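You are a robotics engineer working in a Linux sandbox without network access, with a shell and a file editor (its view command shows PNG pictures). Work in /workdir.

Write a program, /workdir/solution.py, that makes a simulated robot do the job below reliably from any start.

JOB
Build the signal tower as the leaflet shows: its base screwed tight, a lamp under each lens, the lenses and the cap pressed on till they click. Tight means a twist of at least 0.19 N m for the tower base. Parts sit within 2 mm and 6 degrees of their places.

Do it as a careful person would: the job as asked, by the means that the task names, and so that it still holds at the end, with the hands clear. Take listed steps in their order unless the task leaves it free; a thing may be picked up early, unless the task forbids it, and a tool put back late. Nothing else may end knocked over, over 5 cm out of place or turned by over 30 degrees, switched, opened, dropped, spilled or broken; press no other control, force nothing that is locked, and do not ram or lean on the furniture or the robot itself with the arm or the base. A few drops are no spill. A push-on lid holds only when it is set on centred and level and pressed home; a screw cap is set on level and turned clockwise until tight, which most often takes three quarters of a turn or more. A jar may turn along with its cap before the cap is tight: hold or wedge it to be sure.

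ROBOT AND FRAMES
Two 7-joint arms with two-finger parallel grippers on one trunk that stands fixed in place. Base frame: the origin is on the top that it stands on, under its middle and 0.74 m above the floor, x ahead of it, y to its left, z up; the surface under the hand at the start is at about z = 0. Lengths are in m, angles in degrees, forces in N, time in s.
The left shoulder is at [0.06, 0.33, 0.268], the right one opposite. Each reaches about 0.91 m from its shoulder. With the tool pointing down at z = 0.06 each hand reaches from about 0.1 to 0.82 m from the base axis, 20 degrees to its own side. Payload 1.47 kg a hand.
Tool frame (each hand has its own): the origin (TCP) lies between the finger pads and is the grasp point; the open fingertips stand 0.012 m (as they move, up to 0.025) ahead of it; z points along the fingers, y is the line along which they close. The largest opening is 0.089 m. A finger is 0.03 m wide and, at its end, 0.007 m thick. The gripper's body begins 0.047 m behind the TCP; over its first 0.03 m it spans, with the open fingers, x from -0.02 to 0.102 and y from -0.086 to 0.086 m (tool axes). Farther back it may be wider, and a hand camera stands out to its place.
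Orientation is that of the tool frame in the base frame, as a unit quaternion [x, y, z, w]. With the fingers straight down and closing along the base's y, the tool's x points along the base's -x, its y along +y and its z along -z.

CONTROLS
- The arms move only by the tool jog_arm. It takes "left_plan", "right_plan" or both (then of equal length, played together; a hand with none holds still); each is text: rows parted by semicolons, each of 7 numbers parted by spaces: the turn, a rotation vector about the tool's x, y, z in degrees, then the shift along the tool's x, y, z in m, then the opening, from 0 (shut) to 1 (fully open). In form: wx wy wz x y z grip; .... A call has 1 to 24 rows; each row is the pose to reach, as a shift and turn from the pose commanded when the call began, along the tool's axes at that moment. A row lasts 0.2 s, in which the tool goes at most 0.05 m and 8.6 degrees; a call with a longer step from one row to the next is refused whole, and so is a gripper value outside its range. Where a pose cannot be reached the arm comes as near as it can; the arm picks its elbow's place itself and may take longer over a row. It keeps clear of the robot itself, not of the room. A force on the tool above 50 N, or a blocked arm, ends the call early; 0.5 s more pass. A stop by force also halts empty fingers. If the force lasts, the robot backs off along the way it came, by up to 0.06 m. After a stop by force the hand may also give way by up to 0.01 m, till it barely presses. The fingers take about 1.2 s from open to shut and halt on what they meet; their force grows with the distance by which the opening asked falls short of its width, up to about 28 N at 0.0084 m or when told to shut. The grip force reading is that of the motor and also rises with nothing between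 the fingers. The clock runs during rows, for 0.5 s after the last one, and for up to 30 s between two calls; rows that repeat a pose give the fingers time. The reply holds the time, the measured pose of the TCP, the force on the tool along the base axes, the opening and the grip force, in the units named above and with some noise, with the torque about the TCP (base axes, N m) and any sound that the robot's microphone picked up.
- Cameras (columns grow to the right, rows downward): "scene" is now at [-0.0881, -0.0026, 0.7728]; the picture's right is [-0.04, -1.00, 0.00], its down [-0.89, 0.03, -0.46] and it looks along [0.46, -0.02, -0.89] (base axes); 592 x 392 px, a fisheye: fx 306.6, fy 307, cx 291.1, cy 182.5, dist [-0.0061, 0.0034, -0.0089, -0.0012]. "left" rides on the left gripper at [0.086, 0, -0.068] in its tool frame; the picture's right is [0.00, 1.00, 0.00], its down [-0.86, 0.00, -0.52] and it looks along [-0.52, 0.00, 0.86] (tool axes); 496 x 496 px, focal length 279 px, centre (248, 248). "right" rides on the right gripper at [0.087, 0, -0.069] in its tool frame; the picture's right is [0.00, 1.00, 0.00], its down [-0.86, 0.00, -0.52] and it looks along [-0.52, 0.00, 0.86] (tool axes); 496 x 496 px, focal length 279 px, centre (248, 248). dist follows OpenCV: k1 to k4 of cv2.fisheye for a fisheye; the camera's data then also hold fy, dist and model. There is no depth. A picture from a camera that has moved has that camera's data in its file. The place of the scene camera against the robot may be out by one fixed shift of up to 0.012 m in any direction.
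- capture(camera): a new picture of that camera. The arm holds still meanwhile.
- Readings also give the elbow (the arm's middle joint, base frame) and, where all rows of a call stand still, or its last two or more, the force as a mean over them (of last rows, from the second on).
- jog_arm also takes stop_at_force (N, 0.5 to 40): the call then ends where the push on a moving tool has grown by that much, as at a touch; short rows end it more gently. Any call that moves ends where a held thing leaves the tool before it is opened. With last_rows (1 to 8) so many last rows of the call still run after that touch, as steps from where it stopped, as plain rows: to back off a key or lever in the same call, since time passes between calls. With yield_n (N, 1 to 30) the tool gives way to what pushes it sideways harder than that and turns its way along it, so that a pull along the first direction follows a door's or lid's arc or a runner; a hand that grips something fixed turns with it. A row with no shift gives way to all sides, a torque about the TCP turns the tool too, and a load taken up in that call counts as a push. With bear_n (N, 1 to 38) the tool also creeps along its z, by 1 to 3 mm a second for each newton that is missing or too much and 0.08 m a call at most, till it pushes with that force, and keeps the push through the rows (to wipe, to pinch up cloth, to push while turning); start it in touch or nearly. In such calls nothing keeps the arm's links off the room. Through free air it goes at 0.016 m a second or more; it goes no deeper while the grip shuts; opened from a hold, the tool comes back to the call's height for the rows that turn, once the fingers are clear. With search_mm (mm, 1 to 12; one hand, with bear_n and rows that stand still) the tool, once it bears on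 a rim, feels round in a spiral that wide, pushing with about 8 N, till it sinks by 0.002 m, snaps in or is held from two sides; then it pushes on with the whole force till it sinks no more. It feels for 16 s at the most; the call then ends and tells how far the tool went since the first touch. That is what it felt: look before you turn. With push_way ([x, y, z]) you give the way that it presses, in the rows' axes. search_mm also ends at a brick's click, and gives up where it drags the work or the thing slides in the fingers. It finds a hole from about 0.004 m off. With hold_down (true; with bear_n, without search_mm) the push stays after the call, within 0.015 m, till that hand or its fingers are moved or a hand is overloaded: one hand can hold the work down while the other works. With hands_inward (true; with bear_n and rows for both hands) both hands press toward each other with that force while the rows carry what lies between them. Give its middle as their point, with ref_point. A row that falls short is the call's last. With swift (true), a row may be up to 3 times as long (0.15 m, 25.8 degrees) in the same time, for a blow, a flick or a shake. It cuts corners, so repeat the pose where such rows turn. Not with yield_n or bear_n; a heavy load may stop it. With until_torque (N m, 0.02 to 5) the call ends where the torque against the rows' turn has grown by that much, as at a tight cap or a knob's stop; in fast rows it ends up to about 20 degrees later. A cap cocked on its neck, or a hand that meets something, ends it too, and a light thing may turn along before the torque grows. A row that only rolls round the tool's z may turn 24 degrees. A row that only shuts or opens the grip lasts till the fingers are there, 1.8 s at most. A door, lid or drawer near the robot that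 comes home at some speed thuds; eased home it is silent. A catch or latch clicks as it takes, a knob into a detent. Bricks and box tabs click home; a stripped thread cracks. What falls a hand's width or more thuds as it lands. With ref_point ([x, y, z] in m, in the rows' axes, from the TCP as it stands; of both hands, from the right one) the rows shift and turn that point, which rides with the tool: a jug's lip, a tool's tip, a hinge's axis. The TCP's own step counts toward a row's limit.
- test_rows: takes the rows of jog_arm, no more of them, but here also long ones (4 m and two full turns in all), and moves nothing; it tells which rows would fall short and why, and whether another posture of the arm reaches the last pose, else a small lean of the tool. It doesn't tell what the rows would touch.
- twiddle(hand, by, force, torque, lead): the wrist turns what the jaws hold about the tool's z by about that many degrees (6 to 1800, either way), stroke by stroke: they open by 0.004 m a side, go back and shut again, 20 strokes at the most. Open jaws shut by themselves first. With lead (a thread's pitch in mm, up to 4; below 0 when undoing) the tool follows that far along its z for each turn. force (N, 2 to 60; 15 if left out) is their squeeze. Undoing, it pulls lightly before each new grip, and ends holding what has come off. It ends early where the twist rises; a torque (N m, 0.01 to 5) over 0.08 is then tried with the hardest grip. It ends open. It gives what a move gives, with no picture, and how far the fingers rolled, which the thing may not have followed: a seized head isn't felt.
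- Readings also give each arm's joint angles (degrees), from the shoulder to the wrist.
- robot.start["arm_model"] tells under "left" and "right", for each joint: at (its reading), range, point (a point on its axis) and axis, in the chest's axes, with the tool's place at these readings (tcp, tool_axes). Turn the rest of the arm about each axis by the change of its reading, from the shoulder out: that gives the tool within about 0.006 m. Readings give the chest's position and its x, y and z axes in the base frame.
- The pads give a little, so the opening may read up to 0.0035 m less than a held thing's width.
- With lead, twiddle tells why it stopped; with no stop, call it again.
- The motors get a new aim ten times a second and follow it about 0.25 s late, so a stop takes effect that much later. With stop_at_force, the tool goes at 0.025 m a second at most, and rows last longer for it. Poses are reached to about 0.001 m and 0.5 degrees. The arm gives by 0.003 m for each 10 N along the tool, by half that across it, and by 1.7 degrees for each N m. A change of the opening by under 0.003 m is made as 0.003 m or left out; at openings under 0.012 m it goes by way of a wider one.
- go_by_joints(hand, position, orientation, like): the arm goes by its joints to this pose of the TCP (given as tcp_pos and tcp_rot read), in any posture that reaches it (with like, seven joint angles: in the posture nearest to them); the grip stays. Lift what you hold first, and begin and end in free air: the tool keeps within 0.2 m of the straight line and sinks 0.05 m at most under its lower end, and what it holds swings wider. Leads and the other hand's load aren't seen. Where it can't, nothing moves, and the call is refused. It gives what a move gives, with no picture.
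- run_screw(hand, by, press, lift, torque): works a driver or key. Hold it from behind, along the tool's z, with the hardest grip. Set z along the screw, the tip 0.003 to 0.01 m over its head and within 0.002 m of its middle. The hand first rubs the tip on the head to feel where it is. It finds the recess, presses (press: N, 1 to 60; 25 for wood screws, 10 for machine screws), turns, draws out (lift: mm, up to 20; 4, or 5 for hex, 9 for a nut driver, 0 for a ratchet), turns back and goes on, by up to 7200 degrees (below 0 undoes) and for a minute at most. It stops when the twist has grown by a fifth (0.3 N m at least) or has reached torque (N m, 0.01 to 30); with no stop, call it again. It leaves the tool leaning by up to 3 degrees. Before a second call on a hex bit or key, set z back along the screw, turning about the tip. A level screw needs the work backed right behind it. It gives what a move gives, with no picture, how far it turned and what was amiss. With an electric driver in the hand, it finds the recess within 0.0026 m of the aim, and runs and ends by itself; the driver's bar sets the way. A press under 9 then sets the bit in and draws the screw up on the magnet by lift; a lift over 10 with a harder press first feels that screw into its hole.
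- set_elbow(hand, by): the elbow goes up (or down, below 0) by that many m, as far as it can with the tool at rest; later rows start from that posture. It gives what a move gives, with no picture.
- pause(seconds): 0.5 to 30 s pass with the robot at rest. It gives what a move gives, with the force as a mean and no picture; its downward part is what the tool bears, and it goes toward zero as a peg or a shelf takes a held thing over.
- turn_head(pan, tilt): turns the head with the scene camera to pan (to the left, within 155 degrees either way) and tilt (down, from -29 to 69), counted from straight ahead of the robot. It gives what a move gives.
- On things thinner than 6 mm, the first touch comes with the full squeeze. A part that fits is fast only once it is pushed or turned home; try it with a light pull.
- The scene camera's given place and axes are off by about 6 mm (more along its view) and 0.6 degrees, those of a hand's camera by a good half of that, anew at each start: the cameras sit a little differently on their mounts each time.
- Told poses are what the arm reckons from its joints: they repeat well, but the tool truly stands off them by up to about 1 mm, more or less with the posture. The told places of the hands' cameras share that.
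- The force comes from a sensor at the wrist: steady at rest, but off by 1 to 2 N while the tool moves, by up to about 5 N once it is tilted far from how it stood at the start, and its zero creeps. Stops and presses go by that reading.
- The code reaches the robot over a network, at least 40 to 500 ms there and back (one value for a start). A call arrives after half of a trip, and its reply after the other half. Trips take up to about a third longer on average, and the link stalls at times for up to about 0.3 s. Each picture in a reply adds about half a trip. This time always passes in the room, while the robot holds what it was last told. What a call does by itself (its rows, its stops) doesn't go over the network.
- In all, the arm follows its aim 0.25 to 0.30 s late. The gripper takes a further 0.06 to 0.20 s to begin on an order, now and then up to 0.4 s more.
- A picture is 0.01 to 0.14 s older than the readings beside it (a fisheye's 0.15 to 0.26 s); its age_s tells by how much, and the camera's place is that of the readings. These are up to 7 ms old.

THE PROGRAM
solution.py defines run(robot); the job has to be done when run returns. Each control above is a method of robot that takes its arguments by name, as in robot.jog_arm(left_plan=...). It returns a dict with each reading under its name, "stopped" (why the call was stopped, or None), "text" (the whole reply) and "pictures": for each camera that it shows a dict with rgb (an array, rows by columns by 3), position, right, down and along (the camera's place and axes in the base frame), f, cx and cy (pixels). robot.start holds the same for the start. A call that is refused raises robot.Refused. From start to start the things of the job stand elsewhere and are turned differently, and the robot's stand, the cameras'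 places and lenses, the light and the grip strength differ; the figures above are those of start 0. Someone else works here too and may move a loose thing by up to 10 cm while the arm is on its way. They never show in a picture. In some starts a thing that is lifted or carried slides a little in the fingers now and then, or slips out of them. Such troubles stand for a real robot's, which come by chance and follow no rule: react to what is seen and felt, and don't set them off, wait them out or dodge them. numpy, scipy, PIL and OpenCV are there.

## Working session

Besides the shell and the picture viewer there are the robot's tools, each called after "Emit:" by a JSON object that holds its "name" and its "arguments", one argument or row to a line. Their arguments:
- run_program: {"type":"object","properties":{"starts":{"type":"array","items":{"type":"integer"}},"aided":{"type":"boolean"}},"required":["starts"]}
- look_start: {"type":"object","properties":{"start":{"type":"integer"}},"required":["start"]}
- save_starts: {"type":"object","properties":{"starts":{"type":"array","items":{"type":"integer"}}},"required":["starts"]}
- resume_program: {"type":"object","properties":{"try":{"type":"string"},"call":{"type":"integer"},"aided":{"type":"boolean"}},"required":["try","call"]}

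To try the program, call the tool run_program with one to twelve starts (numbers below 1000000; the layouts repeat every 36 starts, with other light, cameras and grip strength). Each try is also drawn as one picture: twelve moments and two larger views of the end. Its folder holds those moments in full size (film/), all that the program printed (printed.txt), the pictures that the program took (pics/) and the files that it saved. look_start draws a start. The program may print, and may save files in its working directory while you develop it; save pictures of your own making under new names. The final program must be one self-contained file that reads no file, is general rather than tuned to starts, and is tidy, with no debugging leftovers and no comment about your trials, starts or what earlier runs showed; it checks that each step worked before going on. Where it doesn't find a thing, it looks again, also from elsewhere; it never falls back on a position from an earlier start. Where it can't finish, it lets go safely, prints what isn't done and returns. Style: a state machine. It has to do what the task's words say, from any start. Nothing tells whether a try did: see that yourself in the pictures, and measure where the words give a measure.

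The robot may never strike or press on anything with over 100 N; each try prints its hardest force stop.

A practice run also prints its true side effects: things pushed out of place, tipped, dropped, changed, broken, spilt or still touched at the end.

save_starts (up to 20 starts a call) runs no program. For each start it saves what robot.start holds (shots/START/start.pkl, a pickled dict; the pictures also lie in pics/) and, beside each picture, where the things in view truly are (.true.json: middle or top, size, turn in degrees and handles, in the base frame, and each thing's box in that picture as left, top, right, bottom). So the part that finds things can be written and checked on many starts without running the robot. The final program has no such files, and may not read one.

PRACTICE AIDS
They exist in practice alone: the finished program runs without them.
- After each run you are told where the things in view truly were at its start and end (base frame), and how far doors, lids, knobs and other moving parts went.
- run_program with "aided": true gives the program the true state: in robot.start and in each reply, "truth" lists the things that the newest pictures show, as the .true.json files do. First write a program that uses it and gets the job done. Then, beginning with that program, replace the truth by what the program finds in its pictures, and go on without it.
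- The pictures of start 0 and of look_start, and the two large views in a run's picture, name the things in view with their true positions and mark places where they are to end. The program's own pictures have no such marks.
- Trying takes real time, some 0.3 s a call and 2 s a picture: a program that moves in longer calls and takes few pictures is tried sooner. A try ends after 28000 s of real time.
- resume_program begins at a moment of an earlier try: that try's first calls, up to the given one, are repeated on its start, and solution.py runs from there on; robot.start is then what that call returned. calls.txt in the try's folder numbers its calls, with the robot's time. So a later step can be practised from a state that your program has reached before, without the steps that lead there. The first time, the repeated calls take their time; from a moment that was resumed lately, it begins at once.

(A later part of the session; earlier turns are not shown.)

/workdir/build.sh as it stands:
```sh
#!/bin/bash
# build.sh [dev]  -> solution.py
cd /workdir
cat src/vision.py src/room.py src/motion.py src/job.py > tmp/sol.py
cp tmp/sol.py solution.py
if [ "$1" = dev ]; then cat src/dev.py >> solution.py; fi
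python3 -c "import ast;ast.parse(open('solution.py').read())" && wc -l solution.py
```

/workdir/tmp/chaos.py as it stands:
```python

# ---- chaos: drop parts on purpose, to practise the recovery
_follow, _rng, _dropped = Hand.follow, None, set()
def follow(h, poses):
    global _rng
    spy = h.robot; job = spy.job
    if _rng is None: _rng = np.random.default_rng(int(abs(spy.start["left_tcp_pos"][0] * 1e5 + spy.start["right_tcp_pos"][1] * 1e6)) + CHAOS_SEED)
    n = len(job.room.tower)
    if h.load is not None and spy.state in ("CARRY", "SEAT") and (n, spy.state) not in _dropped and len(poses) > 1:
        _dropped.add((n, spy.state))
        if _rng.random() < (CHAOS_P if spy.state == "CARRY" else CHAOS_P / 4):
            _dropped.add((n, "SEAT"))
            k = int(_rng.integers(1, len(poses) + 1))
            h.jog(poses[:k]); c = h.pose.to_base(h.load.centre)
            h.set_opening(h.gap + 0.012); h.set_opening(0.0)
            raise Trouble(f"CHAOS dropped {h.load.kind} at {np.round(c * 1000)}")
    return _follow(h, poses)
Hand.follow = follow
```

```bash
cd /workdir && sed -n 1,420p src/vision.py
```

```text
"""Builds the signal tower: base, four times a lamp and a lens, then the cap.

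Lengths are in m, angles in degrees, forces in N; places are in the robot's base frame.
"""
from dataclasses import astuple, dataclass, field, replace
from enum import Enum, auto
from itertools import permutations

import cv2
import numpy as np
from scipy import ndimage
from scipy.optimize import least_squares
from scipy.spatial.transform import Rotation

# ---------------------------------------------------------------------------- the kit

LEAFLET = ("base", "lamp", "green", "lamp", "blue", "lamp", "orange", "lamp", "red", "cap")

UP = np.array([0.0, 0.0, 1.0])
PLATE_HALF, PLATE_TOP, STUD_RADIUS, STUD_TOP = 0.070, 0.014, 0.009, 0.034
BASE_SEAT, BASE_LOOSE, THREAD_PITCH = 0.020, 0.028, 0.0025
BOLT_CIRCLE, BOLT_RADIUS, BOLT_TOP = 0.0764, 0.0047, 0.016
RING_RADIUS, SPIGOT, SOCKET_DEPTH = 0.0091, 0.006, 0.010
TRAY_FLOOR, TRAY_RIM, TRAY_SIDES = 0.004, 0.013, (0.17, 0.25)

# What a pixel shows.
WOOD, YELLOW, DARK, GREY, WHITE, GREEN, BLUE, RED, ORANGE, UNSEEN = range(10)
LENS_COLOURS = {GREEN: "green", BLUE: "blue", RED: "red", ORANGE: "orange"}

# How well each sort of pixel (columns, as above) agrees with each surface of a part (rows).
NOTHING, BLACK, WALL, PLAIN, LEDS, METAL, MIXED = range(7)
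AGREEMENT = np.float32([
    [0, 0, 0, 0, 0, 0, 0, 0, 0, 0],
    [-1, -1, 1, 0.7, -0.3, -0.5, -0.5, -0.5, -0.5, 0],
    [-1, -1, 1, 0.7, -0.3, 1, 1, 1, 1, 0],
    [-0.7, -2, -0.5, 0.7, 1, -1, -1, -1, -1, 0],
    [0, -0.1, -0.3, 0.4, 0.6, -1, -1, -1, -0.3, 0],
    [-0.1, -0.1, 0.3, 0.9, 0.6, -1, -1, -1, -0.3, 0],
    [0.8, 0.8, 0.6, 0.6, 0.3, -0.5, -0.5, -0.5, 0.3, 0]])


@dataclass(frozen=True)
class Shape:
    """A round part; each section is (from, to, radius, side, lower face, upper face)."""
    height: float
    radius: float
    sections: tuple
    mark: tuple             # height and radius of the circles by which it is measured, the top one first
    grip_depth: float       # how far the fingertips reach down from its top


SHAPES = {
    "base": Shape(0.040, 0.025, ((0, 0.034, 0.025, WALL, BLACK, BLACK),
                                 (0.034, 0.040, 0.021, BLACK, BLACK, BLACK)),
                  ((0.0402, RING_RADIUS),), 0.026),
    "lens": Shape(0.044, 0.025, ((0, 0.033, 0.025, WALL, WALL, BLACK),
                                 (0.033, 0.038, 0.025, BLACK, BLACK, BLACK),
                                 (0.038, 0.044, 0.021, BLACK, BLACK, BLACK)),
                  ((0.0442, RING_RADIUS),), 0.030),
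    "lamp": Shape(0.032, 0.009, ((0, 0.010, 0.0065, METAL, METAL, METAL),
                                 (0.010, 0.029, 0.009, LEDS, PLAIN, PLAIN),
                                 (0.029, 0.032, 0.0085, PLAIN, PLAIN, PLAIN)),
                  ((0.0303, 0.0089), (0.011, 0.0089)), 0.016),
    "cap": Shape(0.020, 0.025, ((0, 0.020, 0.025, METAL, PLAIN, PLAIN),),
                 ((0.0180, 0.0238), (0.0, 0.025)), 0.013),
}


def heading(angle):
    """The level unit vector at this azimuth."""
    return np.array([np.cos(np.radians(angle)), np.sin(np.radians(angle)), 0.0])


def azimuth(vector):
    return float(np.degrees(np.arctan2(vector[1], vector[0])))


def wrap(angle):
    return (angle + 180.0) % 360.0 - 180.0


def apart(a, b):
    """The level distance between two places."""
    return float(np.hypot(a[0] - b[0], a[1] - b[1]))


def circle(centre, radius, axis=UP, count=48):
    a = np.cross(axis, [1.0, 0, 0] if abs(axis[0]) < 0.7 else [0, 1.0, 0])
    a /= np.linalg.norm(a)
    turn = np.linspace(0, 2 * np.pi, count, endpoint=False)[:, None]
    return centre + radius * (np.cos(turn) * a + np.sin(turn) * np.cross(axis, a))


def rings(centre, *radii):
    return np.vstack([circle(centre, radius, count=24) for radius in radii])


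@dataclass(eq=False)
class Part:
    kind: str
    centre: np.ndarray
    axis: np.ndarray = field(default_factory=UP.copy)       # from its bottom to its top
    quality: float = 1.0
    wall: np.ndarray = field(default_factory=lambda: np.zeros(10))      # pixels seen of each sort

    @property
    def family(self):
        return self.kind if self.kind in ("lamp", "cap") else "socket"

    @property
    def shape(self):
        return SHAPES.get(self.kind, SHAPES["lens"])

    @property
    def upright(self):
        return self.axis[2] > 0.7

    @property
    def lying(self):
        return abs(self.axis[2]) <= 0.7

    @property
    def half_height(self):
        return self.shape.radius if self.lying else self.shape.height / 2

    @property
    def top(self):
        """Its highest point over its middle."""
        return self.centre + self.half_height * UP

    def at(self, height):
        """The point on its axis at this height above its own bottom."""
        return self.centre + self.axis * (height - self.shape.height / 2)

    def moved(self, centre, axis=None):
        return Part(self.kind, np.array(centre, float), self.axis if axis is None else axis,
                    self.quality, self.wall)

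    def overlaps(self, other):
        return apart(self.centre, other.centre) < 0.7 * (self.shape.radius + other.shape.radius)

    def identify(self, wall):
        """Takes its kind from what was seen of its wall; its top stays where it is."""
        top = self.top
        self.wall, self.kind = wall, wall_kind(wall)
        self.centre = top - self.half_height * UP

    def outline(self):
        return np.vstack([circle(self.at(height), section[2], self.axis, 24)
                          for section in self.shape.sections for height in section[:2]])

    def mark(self, wider=0.0):
        return np.vstack([circle(self.at(height), radius + wider, self.axis) for height, radius in self.shape.mark])


@dataclass
class Foot:
    centre: np.ndarray      # on the table, under the stud
    turn: float
    seen: dict = None       # the pixels of the bolts by which it was found

    def corners(self, radius, z):
        return np.array([self.centre + radius * heading(self.turn + 45 + 90 * k) + z * UP
                         for k in range(4)])

    def bolts(self):
        return self.corners(BOLT_CIRCLE, BOLT_TOP)

    def plate(self):
        return self.corners(PLATE_HALF * np.sqrt(2), PLATE_TOP)


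# ---------------------------------------------------------------------------- pictures

PEDESTALS = {"left": np.array([0.06, 0.33, 0.0]), "right": np.array([0.06, -0.33, 0.0])}
PEDESTAL_RADIUS, TRUNK_RADIUS = 0.066, 0.062
FINGER_ROW, PALM_ROW, HELD_ROW = 268, 425, 235
STATIONS = 72               # at so many places an edge is traced
LEAST_AGREEMENT = 0.45

MOUNT_SPREAD = np.array([0.003, 0.003, 0.007, 0.006, 0.006, 0.006])     # shift in m, turn in radians
WOOD_TINT = np.float32([1.0, 0.79, 0.57])

# Mixes of red, green and blue in which an edge stands out.
BRIGHTNESS = np.float32([0.33, 0.33, 0.33])
NEUTRALITY = np.float32([-0.5, 0.0, 1.0])
BRASS = np.float32([0.7, 0.3, -0.4])


def balance(rgb):
    """Takes the camera's colour cast out, with the table's wood as the measure."""
    image = rgb.astype(np.float32) + 1
    tint = (image / image[..., :1])[:FINGER_ROW:2, ::2].reshape(-1, 3)
    wood = (np.abs(tint - WOOD_TINT) < [1, 0.13, 0.17]).all(axis=1)
    if wood.sum() > 1000:
        image *= np.clip(WOOD_TINT / np.median(tint[wood], axis=0), 0.88, 1.12)
    return image


def classify(image):
    """Sorts the pixels by colour, with the table's own brightness as the measure."""
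    image = cv2.GaussianBlur(image, (0, 0), 0.6)
    r, g, b = image.transpose(2, 0, 1)
    top = image.max(axis=2)
    saturation = 1 - image.min(axis=2) / top
    warm = (saturation > 0.3) & (r >= g) & (g > 0.66 * r) & (g > b)
    light = top / (np.percentile(r[warm], 60) if warm.sum() > 2000 else 165.0)
    neutral = saturation < 0.26
    tests = [(light < 0.16, DARK),
             (g > 1.25 * np.maximum(r, b), GREEN),
             ((b > 1.5 * r) & (b > 1.25 * g), BLUE),
             ((g < 0.36 * r) & (b < 0.45 * r), RED),
             ((light < 0.3) | ((light < 0.45) & (saturation < 0.45)), DARK),
             ((g < 0.66 * r) & (b < 0.36 * r), ORANGE),
             (neutral & (light < 0.72), GREY),
             (neutral, WHITE),
             (b < 0.37 * r, YELLOW)]
    return np.select(*zip(*tests), WOOD).astype(np.uint8)


class View:
    """A hand camera's picture, with the camera's place corrected for how it sits on its mount."""

    def __init__(self, picture, mount, gap, holding=False):
        self.picture = picture
        self.rgb = balance(np.asarray(picture["rgb"]))
        self.f = picture["f"]
        self.middle = np.array([picture["cx"], picture["cy"]]) - 0.5
        axes = np.column_stack([picture["right"], picture["down"], picture["along"]])
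        self.told_axes = Rotation.from_matrix(axes).as_matrix()
        self.set_mount(mount)
        rows, columns = np.indices(self.rgb.shape[:2])
        aside = np.abs(columns - self.middle[0])
        self.hand = (rows > PALM_ROW) | ((rows > FINGER_ROW) & (aside > self.f * gap / 0.28 - 8))
        if holding:
            self.hand |= (rows > HELD_ROW) & (aside < self.f * gap / 0.2 + 10)
        self.sorts = classify(self.rgb)
        self.paleness = np.minimum(self.rgb[..., 2] / self.rgb[..., 0], 1.0)

    def set_mount(self, mount):
        self.origin = self.picture["position"] + self.told_axes @ mount[:3]
        self.axes = self.told_axes @ Rotation.from_rotvec(mount[3:]).as_matrix()

    def project(self, points):
        local = (np.asarray(points) - self.origin) @ self.axes
        return local[..., :2] / np.maximum(local[..., 2:], 0.01) * self.f + self.middle

    def locate(self, pixels, z):
        """Where the rays through these pixels meet the level plane at z."""
        flat = (np.asarray(pixels, float) - self.middle) / self.f
        rays = np.concatenate([flat, np.ones_like(flat[..., :1])], axis=-1) @ self.axes.T
        return self.origin + rays * (z - self.origin[2]) / np.minimum(rays[..., 2:], -0.05)

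    def scale(self, point):
        """Pixels per metre at this point."""
        return self.f / max((point - self.origin) @ self.axes[:, 2], 0.01)

    def shows(self, points):
        """For each point, whether it lies in the picture and clear of the hand."""
        u, v = np.round(self.project(points)).astype(int).T
        rows, columns = self.hand.shape
        inside = (u > 1) & (u < columns - 2) & (v > 1) & (v < rows - 2)
        return inside & ~self.hand[v.clip(0, rows - 1), u.clip(0, columns - 1)]

    def sample(self, image, points):
        u, v = np.moveaxis(self.project(points), -1, 0)
        return ndimage.map_coordinates(image, [v, u], order=0, mode="nearest")

    def share(self, sorts, points):
        """The share of the shown points whose pixels are of these sorts."""
        points = points[self.shows(points)]
        return np.isin(self.sample(self.sorts, points), sorts).mean() if len(points) else 0.0

    def cover(self, points, grow=0):
        """The pixels within the hull of these points."""
        mask = np.zeros(self.hand.shape, np.uint8)
        points = points[(points - self.origin) @ self.axes[:, 2] > 0.015]
        if len(points):
            fill_hull(mask, self.project(points), 1)
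        return (cv2.dilate(mask, disc(grow)) if grow else mask) > 0


def on_table(places):
    """Whether these places lie where the hands work."""
    return (np.abs(places[..., 0] - 0.29) < 0.31) & (np.abs(places[..., 1]) < 0.66)


def disc(radius):
    size = 2 * int(round(radius)) + 1
    return cv2.getStructuringElement(cv2.MORPH_ELLIPSE, (size, size))


def fill_hull(image, pixels, value):
    hull = cv2.convexHull(np.round(np.clip(pixels, -5000, 5000) * 16).astype(np.int32))
    cv2.fillConvexPoly(image, hull, int(value), shift=4)


def column(centre, radius, top):
    """Points that span an upright cylinder on the table."""
    foot = np.array([centre[0], centre[1], 0.0])
    return np.vstack([circle(foot + z * UP, radius) for z in np.linspace(0, top, 6)])


# ---------------------------------------------------------------------------- fine measures

def trace(view, points, colour, reach, ridge=False):
    """Finds the edge (or thin line) of a convex figure near where its points project.

    Returns the edge's pixels and its outward normals.
    """
    hull = cv2.convexHull(view.project(points).astype(np.float32))[:, 0].astype(float)
    hull = np.vstack([hull, hull[:1]])
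    along = np.r_[0, np.cumsum(np.linalg.norm(np.diff(hull, axis=0), axis=1))]
    stations = np.linspace(0, along[-1], STATIONS, endpoint=False)
    guess = np.column_stack([np.interp(stations, along, hull[:, k]) for k in range(2)])
    tangents = np.roll(guess, -1, axis=0) - np.roll(guess, 1, axis=0)
    normals = tangents[:, ::-1] * [1, -1] / (np.linalg.norm(tangents, axis=1)[:, None] + 1e-9)
    normals *= np.sign(np.sum(normals * (guess - guess.mean(axis=0))))

    step, pad = 0.2, 20
    offsets = np.arange(-int(reach / step) - pad, int(reach / step) + pad + 1) * step
    u, v = np.moveaxis(guess[:, None] + normals[:, None] * offsets[:, None], -1, 0)
    profiles = ndimage.map_coordinates(view.rgb @ colour, [v, u], order=1, cval=np.nan)
    width = max(0.8, along[-1] / 100) if ridge else 0.8
    response = -ndimage.gaussian_filter1d(profiles, width / step, axis=1, order=2 if ridge else 1)
    response = np.nan_to_num(response[:, pad:-pad], nan=0.0)
    best = response.argmax(axis=1)
    strength = response.max(axis=1)
    good = (best > 0) & (best < response.shape[1] - 1) & (strength > 0.3 * np.median(strength))
    return (guess + normals * offsets[best + pad][:, None])[good], normals[good]


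def misfit(view, points, edge):
    """How far each traced pixel lies outside the figure that these points span."""
    pixels, normals = edge
    return np.sum(pixels * normals, axis=1) - (normals @ view.project(points).T).max(axis=1)


def fit_figure(view, figure, start, colour, ridge=False):
    """Fits figure(parameters) to its edge; returns them and the share of the edge that agrees."""
    values = np.array(start, float)
    for reach in (5.0, 3.0, 2.0):
        edge = trace(view, figure(values), colour, reach, ridge)
        if len(edge[0]) < 15:
            return values, 0.0
        values = least_squares(lambda trial: misfit(view, figure(trial), edge), values, loss="cauchy",
                               f_scale=reach / 5, x_scale=0.001, max_nfev=20).x
    points = figure(values)
    return values, np.sum(np.abs(misfit(view, points, edge)) < 0.5 + 0.0003 * view.scale(points[0])) / STATIONS


def shows_face(view, part):
    """Whether the picture has the colour of the part's top face where that would be."""
    height, radius = part.shape.mark[0]
    if part.family == "socket":
        return view.share((DARK, GREY), rings(part.at(height), 0.013, 0.017)) > 0.8
    return view.share((GREY, WHITE), rings(part.at(height), 0.25 * radius, 0.7 * radius)) > 0.8


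def fit_part(view, part, ways):
    """The part, shifted along these two ways to fit its brass ring or its outline in the picture.

    Its quality is the share of that edge which agrees.
    """
    def placed(v):
        return part.moved(part.centre + v[:2] @ ways)

    socket = part.family == "socket"
    values, agreement = fit_figure(view, lambda v: placed(v).mark(v[2]), np.zeros(3),
                                   BRASS if socket else NEUTRALITY, ridge=socket)
    return replace(placed(values), quality=agreement if abs(values[2]) < 0.0015 else 0.0)


def measure(view, part):
    """The part's place at its present height."""
    found = fit_part(view, part, np.eye(3)[:2])
    return found if shows_face(view, found) else replace(found, quality=0.0)


def best_of(parts):
    return max(parts, key=lambda part: part.quality)


def find_slide(view, part):
    """How far an upright part has slid down in the fingers; none if the picture doesn't tell."""
    found = best_of(fit_part(view, part.moved(part.centre - slide * UP), np.array([UP, view.axes[:, 0]]))
                    for slide in np.arange(-0.002, 0.0141, 0.002))
    return part.centre[2] - found.centre[2] if found.quality > LEAST_AGREEMENT else 0.0


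def find_bolts(view):
    """The places of the small bright discs on a dark ground."""
    grey = cv2.GaussianBlur(view.rgb @ BRIGHTNESS, (0, 0), 0.8)
    size = BOLT_RADIUS * view.f / (view.origin[2] - BOLT_TOP)
    ground = cv2.morphologyEx(grey, cv2.MORPH_OPEN, disc(1.7 * size + 1))
    spots = (grey > 1.4 * ground + 6) & np.isin(view.sorts, (DARK, GREY, WHITE, WOOD)) & ~view.hand
    _, _, boxes, middles = cv2.connectedComponentsWithStats(spots.astype(np.uint8))
    bolts = []
    for box, middle in zip(boxes[1:], middles[1:]):
        place = view.locate(middle, BOLT_TOP)
        expected = cv2.contourArea(view.project(circle(place, BOLT_RADIUS)).astype(np.float32))
        if (0.4 * expected < box[4] < 2.2 * expected + 20 and on_table(place)
                and view.shows(rings(place, 1.3 * BOLT_RADIUS)).all()
                and view.share((DARK, GREY), rings(place, 2.1 * BOLT_RADIUS)) > 0.7):
            values, agreement = fit_figure(view, lambda v: circle(np.r_[v[:2], BOLT_TOP], v[2]),
                                           np.r_[place[:2], BOLT_RADIUS], BRIGHTNESS)
            if agreement > 0.6:
                bolts.append(np.r_[values[:2], BOLT_TOP])
    return bolts


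def find_foot(view):
    """The foot, by the bolts in the corners of its dark plate; None if it isn't seen."""
    bolts = find_bolts(view)
    best, best_score = None, 0.0
    for a, b in permutations(bolts, 2):
        side = apart(a, b)
        if abs(side / (BOLT_CIRCLE * np.sqrt(2)) - 1) > 0.09:
            continue
        turn = azimuth(b - a)
```

```bash
cd /workdir && sed -n 420,700p src/vision.py; cat src/dev.py; cat chaos.sh
```

```text
        turn = azimuth(b - a)
        foot = Foot((a + b) / 2 * [1, 1, 0] + side / 2 * heading(turn + 90), turn)
        foot.seen = {number: view.project(bolt) for bolt in bolts
                     for number, corner in enumerate(foot.corners(side / np.sqrt(2), BOLT_TOP))
                     if apart(bolt, corner) < 0.005}
        darkness = view.share((DARK, GREY), rings(foot.centre + PLATE_TOP * UP, 0.045, 0.062))
        printed = view.share((WHITE,), rings(foot.centre, 1.5 * PLATE_HALF)) > 0.5
        score = len(foot.seen) + darkness
        if darkness > (0.5 if len(foot.seen) > 2 else 0.7) and score > best_score and not printed:
            best, best_score = foot, score
    if not best:
        return None

    def errors(v):
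        corners = view.project(Foot(np.r_[v[:2], 0], v[2]).bolts())
        return np.concatenate([corners[number] - pixel for number, pixel in best.seen.items()])

    v = least_squares(errors, np.r_[best.centre[:2], best.turn], x_scale=[0.001, 0.001, 1]).x
    return Foot(np.r_[v[:2], 0], v[2], best.seen)


def calibrate(views):
    """How the camera sits on its mount, from several views of the foot's bolts.

    Returns the correction and the foot, or None if the views don't agree.
    """
    feet = [find_foot(view) for view in views]
    if sum(foot is not None for foot in feet) < 3:
        return None
    first = next(foot for foot in feet if foot)
    sightings = []
    for view, foot in zip(views, feet):
        if foot:
            quarters = round((foot.turn - first.turn) / 90)
            sightings += [(view, (number + quarters) % 4, pixel) for number, pixel in foot.seen.items()]

    def errors(v):
        for view in views:
            view.set_mount(v[:6])
        bolts = Foot(np.r_[v[6:8], 0], v[8]).bolts()
        misses = [view.project(bolts[number]) - pixel for view, number, pixel in sightings]
        return np.r_[np.concatenate(misses), 0.3 * v[:6] / MOUNT_SPREAD]

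    fit = least_squares(errors, np.r_[np.zeros(6), first.centre[:2], first.turn], loss="soft_l1",
                        f_scale=0.5, x_scale=np.r_[MOUNT_SPREAD, 0.003, 0.003, 1])
    if np.sqrt(np.mean(fit.fun[:-6] ** 2)) > 0.9:
        return None
    return fit.x[:6], Foot(np.r_[fit.x[6:8], 0], fit.x[8])


# ---------------------------------------------------------------------------- finding parts

def draw(view, part, margin=0):
    """The part's surfaces as this view would show them, and the drawing's top left pixel."""
    height = (view.origin - part.at(0)) @ part.axis
    rims = [(view.project(circle(part.at(s[0]), s[2], part.axis, 24)),
             view.project(circle(part.at(s[1]), s[2], part.axis, 24)), s) for s in part.shape.sections]
    pixels = np.vstack([np.vstack(rim[:2]) for rim in rims])
    corner = np.floor(pixels.min(axis=0)).astype(int) - margin
    size = np.minimum(np.ceil(pixels.max(axis=0)).astype(int) + margin + 1 - corner, 300)
    image = np.zeros(size[::-1], np.uint8)
    for low, high, section in sorted(rims, key=lambda rim: -abs(sum(rim[2][:2]) / 2 - height)):
        fill_hull(image, np.vstack([low, high]) - corner, section[3])
        if height > section[1]:
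            fill_hull(image, high - corner, section[5])
        elif height < section[0]:
            fill_hull(image, low - corner, section[4])
    if part.family == "socket" and height > part.shape.height:
        ring = circle(part.at(part.shape.height), RING_RADIUS + 0.001, part.axis, 24)
        fill_hull(image, view.project(ring) - corner, MIXED)
    return image, corner


def window(image, corner, size, blank):
    """A cut from the image, filled up with blank where it runs over the border."""
    return cv2.warpAffine(image, np.float32([[1, 0, -corner[0]], [0, 1, -corner[1]]]),
                          (int(size[0]), int(size[1])), flags=cv2.INTER_NEAREST, borderValue=blank)


def match(view, sorts, part, reach):
    """Slides the part's drawing over the picture; returns the part where it agrees best.

    Its quality is the agreeing area, with that of its own end face as 1.
    """
    drawing, corner = draw(view, part)
    patch = window(sorts, corner - reach, np.array(drawing.shape[::-1]) + 2 * reach, UNSEEN)
    scores = sum(cv2.matchTemplate(AGREEMENT[surface][patch], np.float32(drawing == surface),
                                   cv2.TM_CCORR) for surface in np.unique(drawing) if surface)
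    _, score, _, shift = cv2.minMaxLoc(scores)
    found = part.moved(view.locate(view.project(part.centre) + shift - reach, part.centre[2]))
    found.quality = score / (np.pi * (part.shape.radius * view.scale(found.centre)) ** 2)
    return found


def find_circles(view, image, z, edges, hidden, least):
    """The middles of level circles at this height, best first, each with a score up to 1.

    Each edge is a radius, negative where the image is darker inside it than outside.
    """
    step = 0.001
    reach = int(1.3 * max(view.origin[2] - z, 0.05) / step)
    corner = np.r_[view.origin[:2] - reach * step, z]
    span = np.float32([[0, 0], [1, 0], [1, 1], [0, 1]]) * 20 + reach
    warp = cv2.getPerspectiveTransform(
        span, view.project(corner + np.c_[span, np.zeros(4)] * step).astype(np.float32))
    flags = cv2.INTER_LINEAR | cv2.WARP_INVERSE_MAP
    level = cv2.GaussianBlur(cv2.warpPerspective(image, warp, (2 * reach,) * 2, flags=flags), (0, 0), 0.8)
    shown = cv2.warpPerspective(np.uint8(~hidden), warp, (2 * reach,) * 2, flags=flags)
    slopes = np.gradient(level)
    weight = cv2.erode(shown, disc(2)) / np.sqrt(slopes[0] ** 2 + slopes[1] ** 2 + 0.03 ** 2)

    half = int(np.abs(edges).max() / step) + 3
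    offsets = np.mgrid[-half:half + 1, -half:half + 1]
    distance = np.hypot(*offsets) + 1e-6
    rims = [np.exp(-((distance - abs(edge) / step) / 0.8) ** 2) for edge in edges]
    inward = -sum(np.sign(edge) * rim / rim.sum() for edge, rim in zip(edges, rims)) / len(edges)
    scores = sum(cv2.filter2D(slope * weight, -1, np.float32(inward * offset / distance))
                 for slope, offset in zip(slopes, offsets))
    peaks = np.argwhere((scores > least) & (scores == cv2.dilate(scores, np.ones((15, 15)))))
    return sorted(((scores[row, col], corner + np.array([col, row, 0]) * step) for row, col in peaks),
                  key=lambda found: -found[0])


def find_tops(view, sample, hidden):
    """Upright parts like the sample and at its height, by their round tops."""
    red, _, blue = np.log(view.rgb + 20).transpose(2, 0, 1)
    height, radius = sample.shape.mark[0]
    if sample.family == "socket":
        image, edges = red, (0.0016 - radius, 0.0016 + radius)
    else:
        image, edges = blue - 0.7 * red, (radius,)
    least = {"socket": 0.45, "cap": 0.55, "lamp": 0.76}[sample.family]
    parts = [Part(sample.kind, sample.centre + top - sample.at(height), quality=score)
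             for score, top in find_circles(view, image, sample.at(height)[2], edges, hidden, least)]
    return [part for part in parts if shows_face(view, part)
            and view.share((WHITE,), rings(part.at(height), part.shape.radius + 0.006)) < 0.4]


def is_hollow(view, cap):
    """Whether the cap shows its inside, which darkens toward the rim."""
    middle, outer = (np.median(view.sample(view.rgb @ BRIGHTNESS, rings(cap.top, *radii)))
                     for radii in ((0.004, 0.010), (0.017, 0.019)))
    return outer < 0.92 * middle


def find_upright(view, hidden):
    """The parts that stand on the table or on a tray; only the cap may be on its head."""
    parts = []
    for kind in ("lens", "cap", "lamp"):
        for part in find_tops(view, Part(kind, (TRAY_FLOOR + SHAPES[kind].height) / 2 * UP), hidden):
            if all(apart(part.centre, other.centre) > other.shape.radius + 0.005 for other in parts):
                parts.append(replace(part, axis=-UP) if kind == "cap" and is_hollow(view, part) else part)
    return parts


def spot(view, part, within):
    """The measured place of an upright part that is expected within this distance, or None."""
    near = [measure(view, found) for found in find_tops(view, part, view.hand)
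            if apart(found.centre, part.centre) < within]
    return next((found for found in near if found.quality > LEAST_AGREEMENT), None)


def triangulate(above, aslant, part, within):
    """Like spot, with a second view that gives the part's height too."""
    first = spot(above, part, within)
    if not first:
        return None
    height = part.shape.mark[0][0]
    top = first.at(height)
    ray = (top - above.origin) / (top - above.origin)[2]
    second = best_of(measure(aslant, first.moved(first.centre + rise * ray))
                     for rise in np.arange(-0.010, 0.0141, 0.002))
    pixels = np.r_[above.project(top), aslant.project(second.at(height))]
    fit = least_squares(lambda point: np.r_[above.project(point), aslant.project(point)] - pixels, top, x_scale=0.001)
    if second.quality < LEAST_AGREEMENT or np.abs(fit.fun).max() > 4:
        return None
    return replace(second, centre=first.centre - top + fit.x)


def fit_fallen(view, sorts, kind, pixel):
    """The fallen part of this kind that best explains the picture round a pixel."""
    def attempt(axis):
        part = Part(kind, np.zeros(3), axis)
        part.centre = view.locate(pixel, TRAY_FLOOR / 2 + part.half_height)
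        return match(view, sorts, part, int(0.015 * view.scale(part.centre)) + 2)

    part = best_of(attempt(heading(angle)) for angle in range(0, 360, 20))
    part = best_of(match(view, sorts, part.moved(part.centre, heading(azimuth(part.axis) + turn)), 3)
                   for turn in range(-16, 17, 4))
    return best_of([part, attempt(-UP)])


def stands_out(view, sorts, part):
    """Whether the part is seen whole and is no sheen, with mostly table or tray round it."""
    if not view.shows(part.outline()).all():
        return False
    size, body = view.scale(part.centre), view.cover(part.outline())
    halo = view.cover(part.outline(), 0.012 * size) & ~view.cover(part.outline(), 0.004 * size)
    around = halo & (sorts != UNSEEN)
    if around.sum() <= 0.5 * halo.sum() or np.isin(sorts[around], (WOOD, YELLOW)).mean() < 0.8:
        return False
    return part.family == "socket" or view.paleness[body].mean() > np.median(view.paleness[around]) + 0.06


def find_fallen(view, sorts):
    """The parts that lie on their sides or stand on their heads."""
    parts = []
    searches = (("lens", (DARK, GREEN, BLUE, RED, ORANGE), 0.016),
                ("cap", (GREY, WHITE), 0.012), ("lamp", (GREY, WHITE), 0.007))
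    for kind, own, radius in searches:
        size = radius * view.f / view.origin[2]
        share = cv2.GaussianBlur(np.float32(np.isin(sorts, own)), (0, 0), 0.6 * size)
        share *= cv2.blur(np.float32(np.isin(sorts, own)), (int(8 * size),) * 2) < 0.35
        for _ in range(4):
            _, peak, _, pixel = cv2.minMaxLoc(share)
            if peak < 0.35:
                break
            cv2.circle(share, pixel, int(3 * size), 0, -1)
            part = fit_fallen(view, sorts, kind, pixel)
            if part.quality > (0.4 if kind == "lamp" else 0.25) and stands_out(view, sorts, part):
                parts.append(part)
                sorts[view.cover(part.outline(), 3)] = UNSEEN
    return parts


def blurred_white(view):
    """The pixels where white is blurred with the yellow of a tray, which would pass for wood."""
    ground = cv2.medianBlur(np.uint8(200 * view.paleness), 2 * int(0.03 * view.f / view.origin[2]) + 1) / 200
    return (view.sorts == WOOD) & (view.paleness > 0.47 + ground / 2)


def find_parts(view, fixtures, foot):
    """All loose parts that the view shows; fixtures are the outlines of known other things."""
    rows, columns = np.indices(view.hand.shape)
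    places = view.locate(np.dstack([columns, rows]), 0.02)
    hidden = view.hand | ~on_table(places)
    hidden |= np.linalg.norm(places - view.origin, axis=2) > 1.5 * view.origin[2]
    for outline in fixtures:
        hidden |= view.cover(outline, 2)
    parts = find_upright(view, hidden)

    sorts = np.where(blurred_white(view), WHITE, view.sorts).astype(np.uint8)
    if foot:
        sorts[view.cover(foot.plate(), 3) & np.isin(sorts, (DARK, GREY))] = WOOD
        for bolt in foot.bolts():
            hidden |= view.cover(circle(bolt, BOLT_RADIUS + 0.003), 1)
    for part in parts:
        hidden |= view.cover(part.outline(), 0.004 * view.scale(part.centre))
    sorts[hidden] = UNSEEN
    parts += find_fallen(view, sorts)

    for part in parts:
        if part.family == "socket":
            part.identify(see_wall(view, part, [other for other in parts if other is not part]))
    return parts


def see_wall(view, part, others):
    """The area in square millimetres that the view shows of each sort on the part's wall."""
    sorts = np.where(view.hand, UNSEEN, view.sorts).astype(np.uint8)
    for other in others:
        if np.linalg.norm(other.centre - view.origin) < np.linalg.norm(part.centre - view.origin):
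            sorts[view.cover(other.outline(), 2)] = UNSEEN
    drawing, corner = draw(view, part)
    size = 0.001 * view.scale(part.centre)
    wall = cv2.erode(np.uint8(drawing == WALL), disc(1.5 * size), borderValue=0) > 0
    counts = np.bincount(window(sorts, corner, drawing.shape[::-1], UNSEEN)[wall], minlength=10)
    return counts / size ** 2


def wall_kind(wall):
    """Tells the base and the lenses apart by what is seen of their wall; "lens" if too little."""
    sort = max(LENS_COLOURS, key=lambda s: wall[s] * (2 if s == RED else 1))
    seen = wall[:UNSEEN].sum()
    if wall[sort] > max(25, 0.25 * seen):
        return LENS_COLOURS[sort]
    return "base" if seen > 120 else "lens"


# ======================================================================= development harness
import pickle, time, traceback
np.set_printoptions(suppress=True, precision=1, linewidth=220)
LOG = open("log.txt", "w", buffering=1)
def log(*a): print(*a, file=LOG)
_KN = {'plug-in lamp':'lamp','tower cap':'cap','tower base':'base','green lens':'green','blue lens':'blue','red lens':'red','orange lens':'orange','weighted tower foot':'foot'}
class Spy:
    def __init__(s, robot):
        s.robot, s.n, s.job, s.Refused, s.start, s.state = robot, 0, None, robot.Refused, robot.start, ""
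    def __getattr__(s, name):
        def call(**k):
            s.n += 1
            try: r = getattr(s.robot, name)(**k)
            except s.robot.Refused as e:
                log(f" #{s.n} {name} REFUSED {e}"); raise
            h = s.job.hand; side = k.get("hand") or k.get("camera") or ("left" if "left_plan" in k else "right")
            if name == "capture":
                h = [x for x in s.job.hands if x.side == side][0]
                load = h.load and (h.load.kind, h.load.centre, h.load.axis)
                p = dict(r["pictures"][side]); ok, p["rgb"] = cv2.imencode(".png", p["rgb"])
                pickle.dump(dict(pic=p, truth=r.get("truth"), side=side, mount=h.mount, gap=h.gap, load=load, state=s.state, tower=list(s.job.room.tower),
                                 pos=h.reading("tcp_pos"), rot=h.reading("tcp_rot")), open(f"v{s.n:04d}.pkl", "wb"))
                extra = ""
                for t in r.get("truth") or []:
                    if t["name"] in _KN:
                        c = np.array(t["centre"])
                        if h.load is not None and _KN[t["name"]] == h.load.kind and np.linalg.norm(c - h.pose.to_base(h.load.centre)) < 0.02:
                            extra += f" HELD true-believed {((c - h.pose.point) @ h.pose.axes - h.load.centre) * 1000} tilt {t['tilt']}"
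                        elif s.job.room.foot and apart(c, s.job.room.foot.centre) < 0.03 and s.state in ("INSPECT", "EXAMINE", "CARRY") and (c[2] > s.job.room.tower_top() - 0.03 or t['tilt'] or 'foot' in t['name']):
                            extra += f" {_KN[t['name']]}{np.round(c * 1000).astype(int).tolist()}" + (f"T{t['tilt']}" if t['tilt'] else "") + (f"y{t['yaw']:.0f}" if 'foot' in t['name'] else "")
                log(f" #{s.n} look {side}{extra}")
            else:
                text = [x[:300] for x in r["text"].split("\n") if x.strip() and not x.startswith(("left_", "right_", "chest", "head", "time_s", "left joints", "right joints"))]
                opts = {a: b for a, b in k.items() if "plan" not in a and a not in ("hand", "like", "orientation", "position")}
                rows = k.get(side + "_plan", "").count(";") + 1
                if side + "_tcp_pos" in r:
                    ax = Rotation.from_quat(r[side + "_tcp_rot"]).as_matrix()
                    log(f" #{s.n} t{r['time_s']:.0f} {name[:3]} {side[0]} r{rows} {opts or ''} p{np.array(r[side + '_tcp_pos']) * 1000} y{wrap(azimuth(ax[:, 1]) + 90):.0f} l{-np.degrees(np.arcsin(ax[2, 0])):.0f} F{np.array(r[side + '_ft_force'])} Tz{r[side + '_wrist_torque'][2]:.2f} g{r[side + '_finger_gap'] * 1000:.1f}",
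                        np.round(r[side + "_joint angles"]).astype(int).tolist() if rows > 6 or name != "jog_arm" else "", text or "")
                else: log(f" #{s.n} {name}", {a: b for a, b in r.items()})
            return r
        return call
LAST, _tri = [], triangulate
def triangulate(*a):
    LAST.append(_tri(*a)); return LAST[-1]
import zlib, base64
def enc(x):
    if isinstance(x, State): return None
    if isinstance(x, (Part, Foot, Pose)): return {"__c": type(x).__name__, **{k: enc(v) for k, v in vars(x).items()}}
    if isinstance(x, list): return [enc(v) for v in x]
    return x
def dec(x):
    if isinstance(x, dict) and "__c" in x: return globals()[x["__c"]](**{k: dec(v) for k, v in x.items() if k != "__c"})
    if isinstance(x, list): return [dec(v) for v in x]
    return x
def snapshot(s, state):
    d = dict(state=state.name, n=s.spy.n, hand=s.hands.index(s.hand), part_index=next((i for i, p in enumerate(s.room.parts) if p is s.part), None),
             job={k: enc(v) for k, v in vars(s).items() if k not in ("hands", "hand", "room", "spy", "first")},
             room={k: enc(v) for k, v in vars(s.room).items() if k != "places"},
             readings={k: v for k, v in s.hand.readings.items() if k not in ("pictures", "truth", "arm_model")},
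             hands=[{k: enc(v) for k, v in vars(h).items() if k in ("mount", "opening", "load", "aim", "heard")} for h in s.hands])
    open(f"s{s.spy.n:04d}_{state.name}.bin", "wb").write(zlib.compress(pickle.dumps(d), 3))
SNAP = None
class DevJob(Job):
    first = None
    def step(s, state):
        if s.first: state, s.first = s.first, None
        if state.name not in ("CHOOSE", "PREPARE"): snapshot(s, state)
        s.spy.state = state.name
        log(f"== {state.name} {s.wanted if len(s.room.tower) < 10 else ''} #{s.spy.n}")
        t = time.process_time()
        try: nxt = Job.step(s, state)
        except Trouble as e:
            log("!! TROUBLE", e); print(f"#{s.spy.n} {state.name} {len(s.room.tower)}: {str(e)[:150]}"); raise
        if state.name in ("SURVEY", "SEARCH") or (state.name == "APPROACH" and nxt.name != "GRIP"):
            log("   parts", [(p.kind, np.round(p.centre * 1000).astype(int).tolist(), "U" if p.upright else f"L{azimuth(p.axis):.0f}" if p.lying else "I", round(float(p.quality), 2)) for p in s.room.parts])
        if state.name == "SURVEY":
            cv2.imwrite("map.png", np.uint8(np.clip(np.sqrt(s.room.heights() / 0.2), 0, 1) * 255).T[::-1, ::-1]); cv2.imwrite("map_sorts.png", (s.room.sorts * 28).T[::-1, ::-1])
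        if state.name == "CALIBRATE": log("   mounts", [np.r_[h.mount[:3] * 1000, np.degrees(h.mount[3:]) * 10] for h in s.hands])
        if state.name == "APPROACH": log("   part", s.part.kind, s.part.centre * 1000, s.part.axis, "->", nxt.name)
        if state.name == "CARRY": log("   axis", s.room.foot.centre * 1000)
        if state.name == "INSPECT": log("   found", LAST and (LAST[-1] and (LAST[-1].kind, LAST[-1].centre * 1000)), "axis", s.room.foot.centre * 1000, "->", nxt.name)
        if time.process_time() - t > 3: log("   cpu", round(time.process_time() - t, 1))
        return nxt
def run(robot):
    spy = Spy(robot)
    if SNAP: d = pickle.loads(zlib.decompress(base64.b64decode(SNAP))); spy.start = d["readings"]
    job = spy.job = DevJob(spy); job.spy = spy
    if SNAP:
        vars(job).update({k: dec(v) for k, v in d["job"].items()}); vars(job.room).update({k: dec(v) for k, v in d["room"].items()})
        for h, e in zip(job.hands, d["hands"]): vars(h).update({k: dec(v) for k, v in e.items()})
        job.hand, job.first, spy.n = job.hands[d["hand"]], State[d["state"]], d["n"]
        if d["part_index"] is not None: job.part = job.room.parts[d["part_index"]]
        if "experiment" in globals() and not experiment(job): return
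    try: job.run()
    except Exception: traceback.print_exc(); log(traceback.format_exc())
    print("calls", spy.n, "time", job.hand.readings["time_s"])
#!/bin/bash
# chaos.sh P SEED : dev build that drops parts on purpose
cd /workdir; ./build.sh dev; echo "CHAOS_P, CHAOS_SEED = $1, $2" >> solution.py; cat tmp/chaos.py >> solution.py
```

```bash
cd /workdir && cat tmp/t23.py; echo ------; cat tmp/t25.py; echo ------; cat tmp/t18.py; echo -----; cat tmp/lv.py; echo ----; cat tmp/snap.py; cat tmp/chaos.py
```

```text
from fallen_set import *
from multiprocessing import Pool
def one(s):
    job,v=get(s); got=find_parts(v,job.room.fixtures(),job.room.foot); out=[]
    for t in s[3]:
        c=np.array(t['centre'])
        if not v.shows(rings(c,.04)).all() or apart(c,v.origin)>.8*v.origin[2]: continue
        g=sorted([q for q in got if apart(q.centre,c)<.035],key=lambda q:apart(q.centre,c)); want='I' if t['tilt']>135 else 'L'
        r=g and ('U' if g[0].upright else 'L' if g[0].lying else 'I') or '-'
        px=np.round(v.project(c)).astype(int); rad=int(0.05*v.scale(c)); im=np.array(v.picture['rgb'])
        if g:
            q=g[0]; m=np.uint8(v.cover(q.outline(),1)); cv2.drawContours(im,cv2.findContours(m,0,1)[0],-1,(0,255,255),1)
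            cv2.polylines(im,[np.round(v.project(circle(q.at(q.shape.height),.012,q.axis))).astype(np.int32)],True,(255,0,255),1)
        a=cv2.resize(window(im,px-rad,(2*rad,2*rad),0),(130,130),interpolation=cv2.INTER_AREA)
        ok=r==want and g[0].kind==KN[t['name']] and (r!='L' or 'az' not in t or abs(wrap(azimuth(g[0].axis)-t['az']))<25)
        cv2.putText(a,f"{s[0][2]}_{s[0][9:]}:{s[1]} {want}{r}"+(f" {g[0].kind[:3]}" if g else ""),(2,10),0,0.35,(0,255,0) if ok else (255,255,255),1)
        out.append((KN[t['name']],want,r,ok,v.scale(c)>1200,apart(g[0].centre,c) if g else np.nan,a))
    return out
if __name__=='__main__':
    with Pool(2) as P: R=sum(P.map(one,pickle.load(open('fallen.pkl','rb'))),[])
    for k in sorted({r[:2] for r in R}):
        for near in (0,1):
            x=[r for r in R if r[:2]==k and r[4]==near]
            if x: print(k,'near' if near else 'far ',''.join(r[2] if r[3] or r[2]!=r[1] else r[2].lower() for r in x),'err max %.1f'%(1000*max([r[5] for r in x if r[3]] or [0])),end=' | ')
        print()
    R.sort(key=lambda r:(r[3] if os.environ.get('BAD') else 0,r[0],r[1]))
    mont([r[6] for r in R if (r[4] or os.environ.get('BAD'))][:int(os.environ.get('N',96))],12,'a.png',1)
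------
from fallen_set import *
PAL=np.uint8([[150,110,70],[230,200,30],[10,10,10],[120,120,120],[255,255,255],[0,200,0],[0,0,255],[255,0,0],[255,130,0],[255,0,255]])
S=pickle.load(open('fallen.pkl','rb')); ims=[]
for run,n,name in (('038_start7',371,'blue lens'),('040_start9',167,'blue lens'),('040_start3',153,'orange lens'),('040_start3',128,'tower base'),('040_start12',138,'tower base')):
    s=[s for s in S if s[:2]==(run,n)][0]; job,v=get(s); c=np.array([t for t in s[3] if t['name']==name][0]['centre']); px=v.project(c)
    def attempt(axis,kind='lens'):
        part = Part(kind, np.zeros(3), axis); part.centre = v.locate(px, TRAY_FLOOR / 2 + part.half_height)
        return match(v, v.sorts, part, int(0.015 * v.scale(part.centre)) + 2)
    kind='base' if 'base' in name else 'lens'
    L=[attempt(heading(a),kind) for a in range(0,360,20)]; I=attempt(-UP,kind); print(n,np.array([p.quality for p in L]),I.quality)
    u=np.round(px).astype(int); rad=int(0.05*v.scale(c))
    for p in (best_of(L),I):
        d,co=draw(v,p); im=PAL[v.sorts].copy(); m=window(d,-co,v.sorts.shape[::-1],0); im[(m!=np.roll(m,1,0))|(m!=np.roll(m,1,1))]=(0,255,255)
        ims.append(cv2.resize(window(im,u-rad,(2*rad,2*rad),0),(300,300),interpolation=cv2.INTER_NEAREST))
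mont(ims,6,'a.png',1)
------
# fallen-part detections against the truth, with the room as the run knew it
from lv import *
import snap,os,re
from multiprocessing import Pool
only = os.environ.get('ONLY')
def one(run):
    snaps=sorted(int(os.path.basename(f)[1:5]) for f in glob.glob(f'/workdir/runs/{run}/s*.bin'))
    out=[];fp=[]
    for f in sorted(glob.glob(f'/workdir/runs/{run}/v*.pkl')):
        d=pickle.load(open(f,'rb')); n=int(f[-8:-4])
        if d['state'] not in('SURVEY','SEARCH','APPROACH'): continue
        L=[t for t in d['truth'] if t['name']=='plug-in lamp' and t['tilt']>45]
        if only and not L: continue
        job=snap.load(run,max(max([s for s in snaps if s<n]),snaps[2]))
        v=lv(f,mount=[h.mount for h in job.hands if h.side==d['side']][0])
        got=[q for q in find_parts(v,job.room.fixtures(),job.room.foot) if not q.upright]
        for t in L:
            c=np.array(t['centre'])
            if v.shows(rings(c,.025)).all() and apart(c,v.origin)<.9*v.origin[2]:
                g=[q for q in got if apart(q.centre,c)<.02]
                out.append(f"{v.scale(c)/1000:.1f}:"+(f"{g[0].kind[0]}{g[0].quality:.2f}"+("L%.0f"%azimuth(g[0].axis) if g[0].lying else "I") if g else "-"))
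        for q in got:
            if not any(apart(q.centre,np.array(t['centre']))<.02 for t in L): fp.append(f"#{n}{q.kind}{np.round(q.centre[:2]*1000).astype(int).tolist()}{q.quality:.2f}")
    return f"{run[4:]} "+" ".join(out[:12])+("\n    FP "+" ".join(fp) if fp else "")
if __name__=='__main__':
    with Pool(2) as p:
        for r in p.imap(one,sys.argv[1:]): print(r,flush=True)
-----
import sys,pickle,glob; sys.path.insert(0,'/workdir/tmp')
from sol import *
from mont import mont
np.set_printoptions(suppress=True,precision=2,linewidth=220)
def lv(fn,mount=None):
    d=pickle.load(open(fn,'rb')); p=dict(d['pic']); p['rgb']=cv2.imdecode(p['rgb'],1)
    v=View(p,d['mount'] if mount is None else mount,d['gap'],d['load'] is not None); v.d=d; v.fn=fn; return v
def rv(run,n,mount=None): return lv(min(glob.glob(f'/workdir/runs/{run}/v*.pkl'),key=lambda f:abs(int(f[-8:-4])-n-.1)),mount)
def show(vs,cols=4,scale=1):
    ims=[]
    for v in vs:
        im=v if isinstance(v,np.ndarray) else cv2.putText(np.array(v.picture['rgb']),v.fn.split('runs/')[1][:-4]+' '+v.d['state'],(5,15),0,0.5,(0,255,255),1)
        ims.append(im)
    mont(ims,min(cols,len(ims)),'/workdir/tmp/a.png',scale)
if __name__=='__main__':
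    show([rv(sys.argv[1],int(n)) for n in sys.argv[2:]])
----
import pickle,zlib,glob,numpy as np,sol
from sol import *
def dec(x):
    if isinstance(x, dict) and "__c" in x: return getattr(sol,x["__c"])(**{k: dec(v) for k, v in x.items() if k != "__c"})
    if isinstance(x, list): return [dec(v) for v in x]
    return x
class R:
    class Refused(Exception): pass
def load(run,n):
    f=sorted(glob.glob(f'/workdir/runs/{run}/s{n:04d}_*.bin'))[0]
    d=pickle.loads(zlib.decompress(open(f,'rb').read())); r=R(); r.start=d['readings']; job=Job(r)
    vars(job).update({k: dec(v) for k, v in d["job"].items()}); vars(job.room).update({k: dec(v) for k, v in d["room"].items()})
    for h, e in zip(job.hands, d["hands"]): vars(h).update({k: dec(v) for k, v in e.items()})
    job.hand=job.hands[d['hand']]
    if d["part_index"] is not None: job.part = job.room.parts[d["part_index"]]
    return job
def mapimg(job,pts=None,box=(0.1,0.55,-0.05,0.55),k=3):
    h=job.room.heights(); im=np.uint8(np.clip(np.sqrt(h/0.12),0,1)*255); im=cv2.cvtColor(im,cv2.COLOR_GRAY2BGR)
    if pts is not None:
        for c in np.round(cells(pts)).astype(int): im[c[1],c[0]]=(0,0,255)
    a=cells([box[0],box[2]]).astype(int); b=cells([box[1],box[3]]).astype(int)
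    im=im[a[1]:b[1],a[0]:b[0]].transpose(1,0,2)[::-1,::-1]
    return cv2.resize(im,None,fx=k,fy=k,interpolation=cv2.INTER_NEAREST)

# ---- chaos: drop parts on purpose, to practise the recovery
_follow, _rng, _dropped = Hand.follow, None, set()
def follow(h, poses):
    global _rng
    spy = h.robot; job = spy.job
    if _rng is None: _rng = np.random.default_rng(int(abs(spy.start["left_tcp_pos"][0] * 1e5 + spy.start["right_tcp_pos"][1] * 1e6)) + CHAOS_SEED)
    n = len(job.room.tower)
    if h.load is not None and spy.state in ("CARRY", "SEAT") and (n, spy.state) not in _dropped and len(poses) > 1:
        _dropped.add((n, spy.state))
        if _rng.random() < (CHAOS_P if spy.state == "CARRY" else CHAOS_P / 4):
            _dropped.add((n, "SEAT"))
            k = int(_rng.integers(1, len(poses) + 1))
            h.jog(poses[:k]); c = h.pose.to_base(h.load.centre)
            h.set_opening(h.gap + 0.012); h.set_opening(0.0)
            raise Trouble(f"CHAOS dropped {h.load.kind} at {np.round(c * 1000)}")
    return _follow(h, poses)
Hand.follow = follow
```

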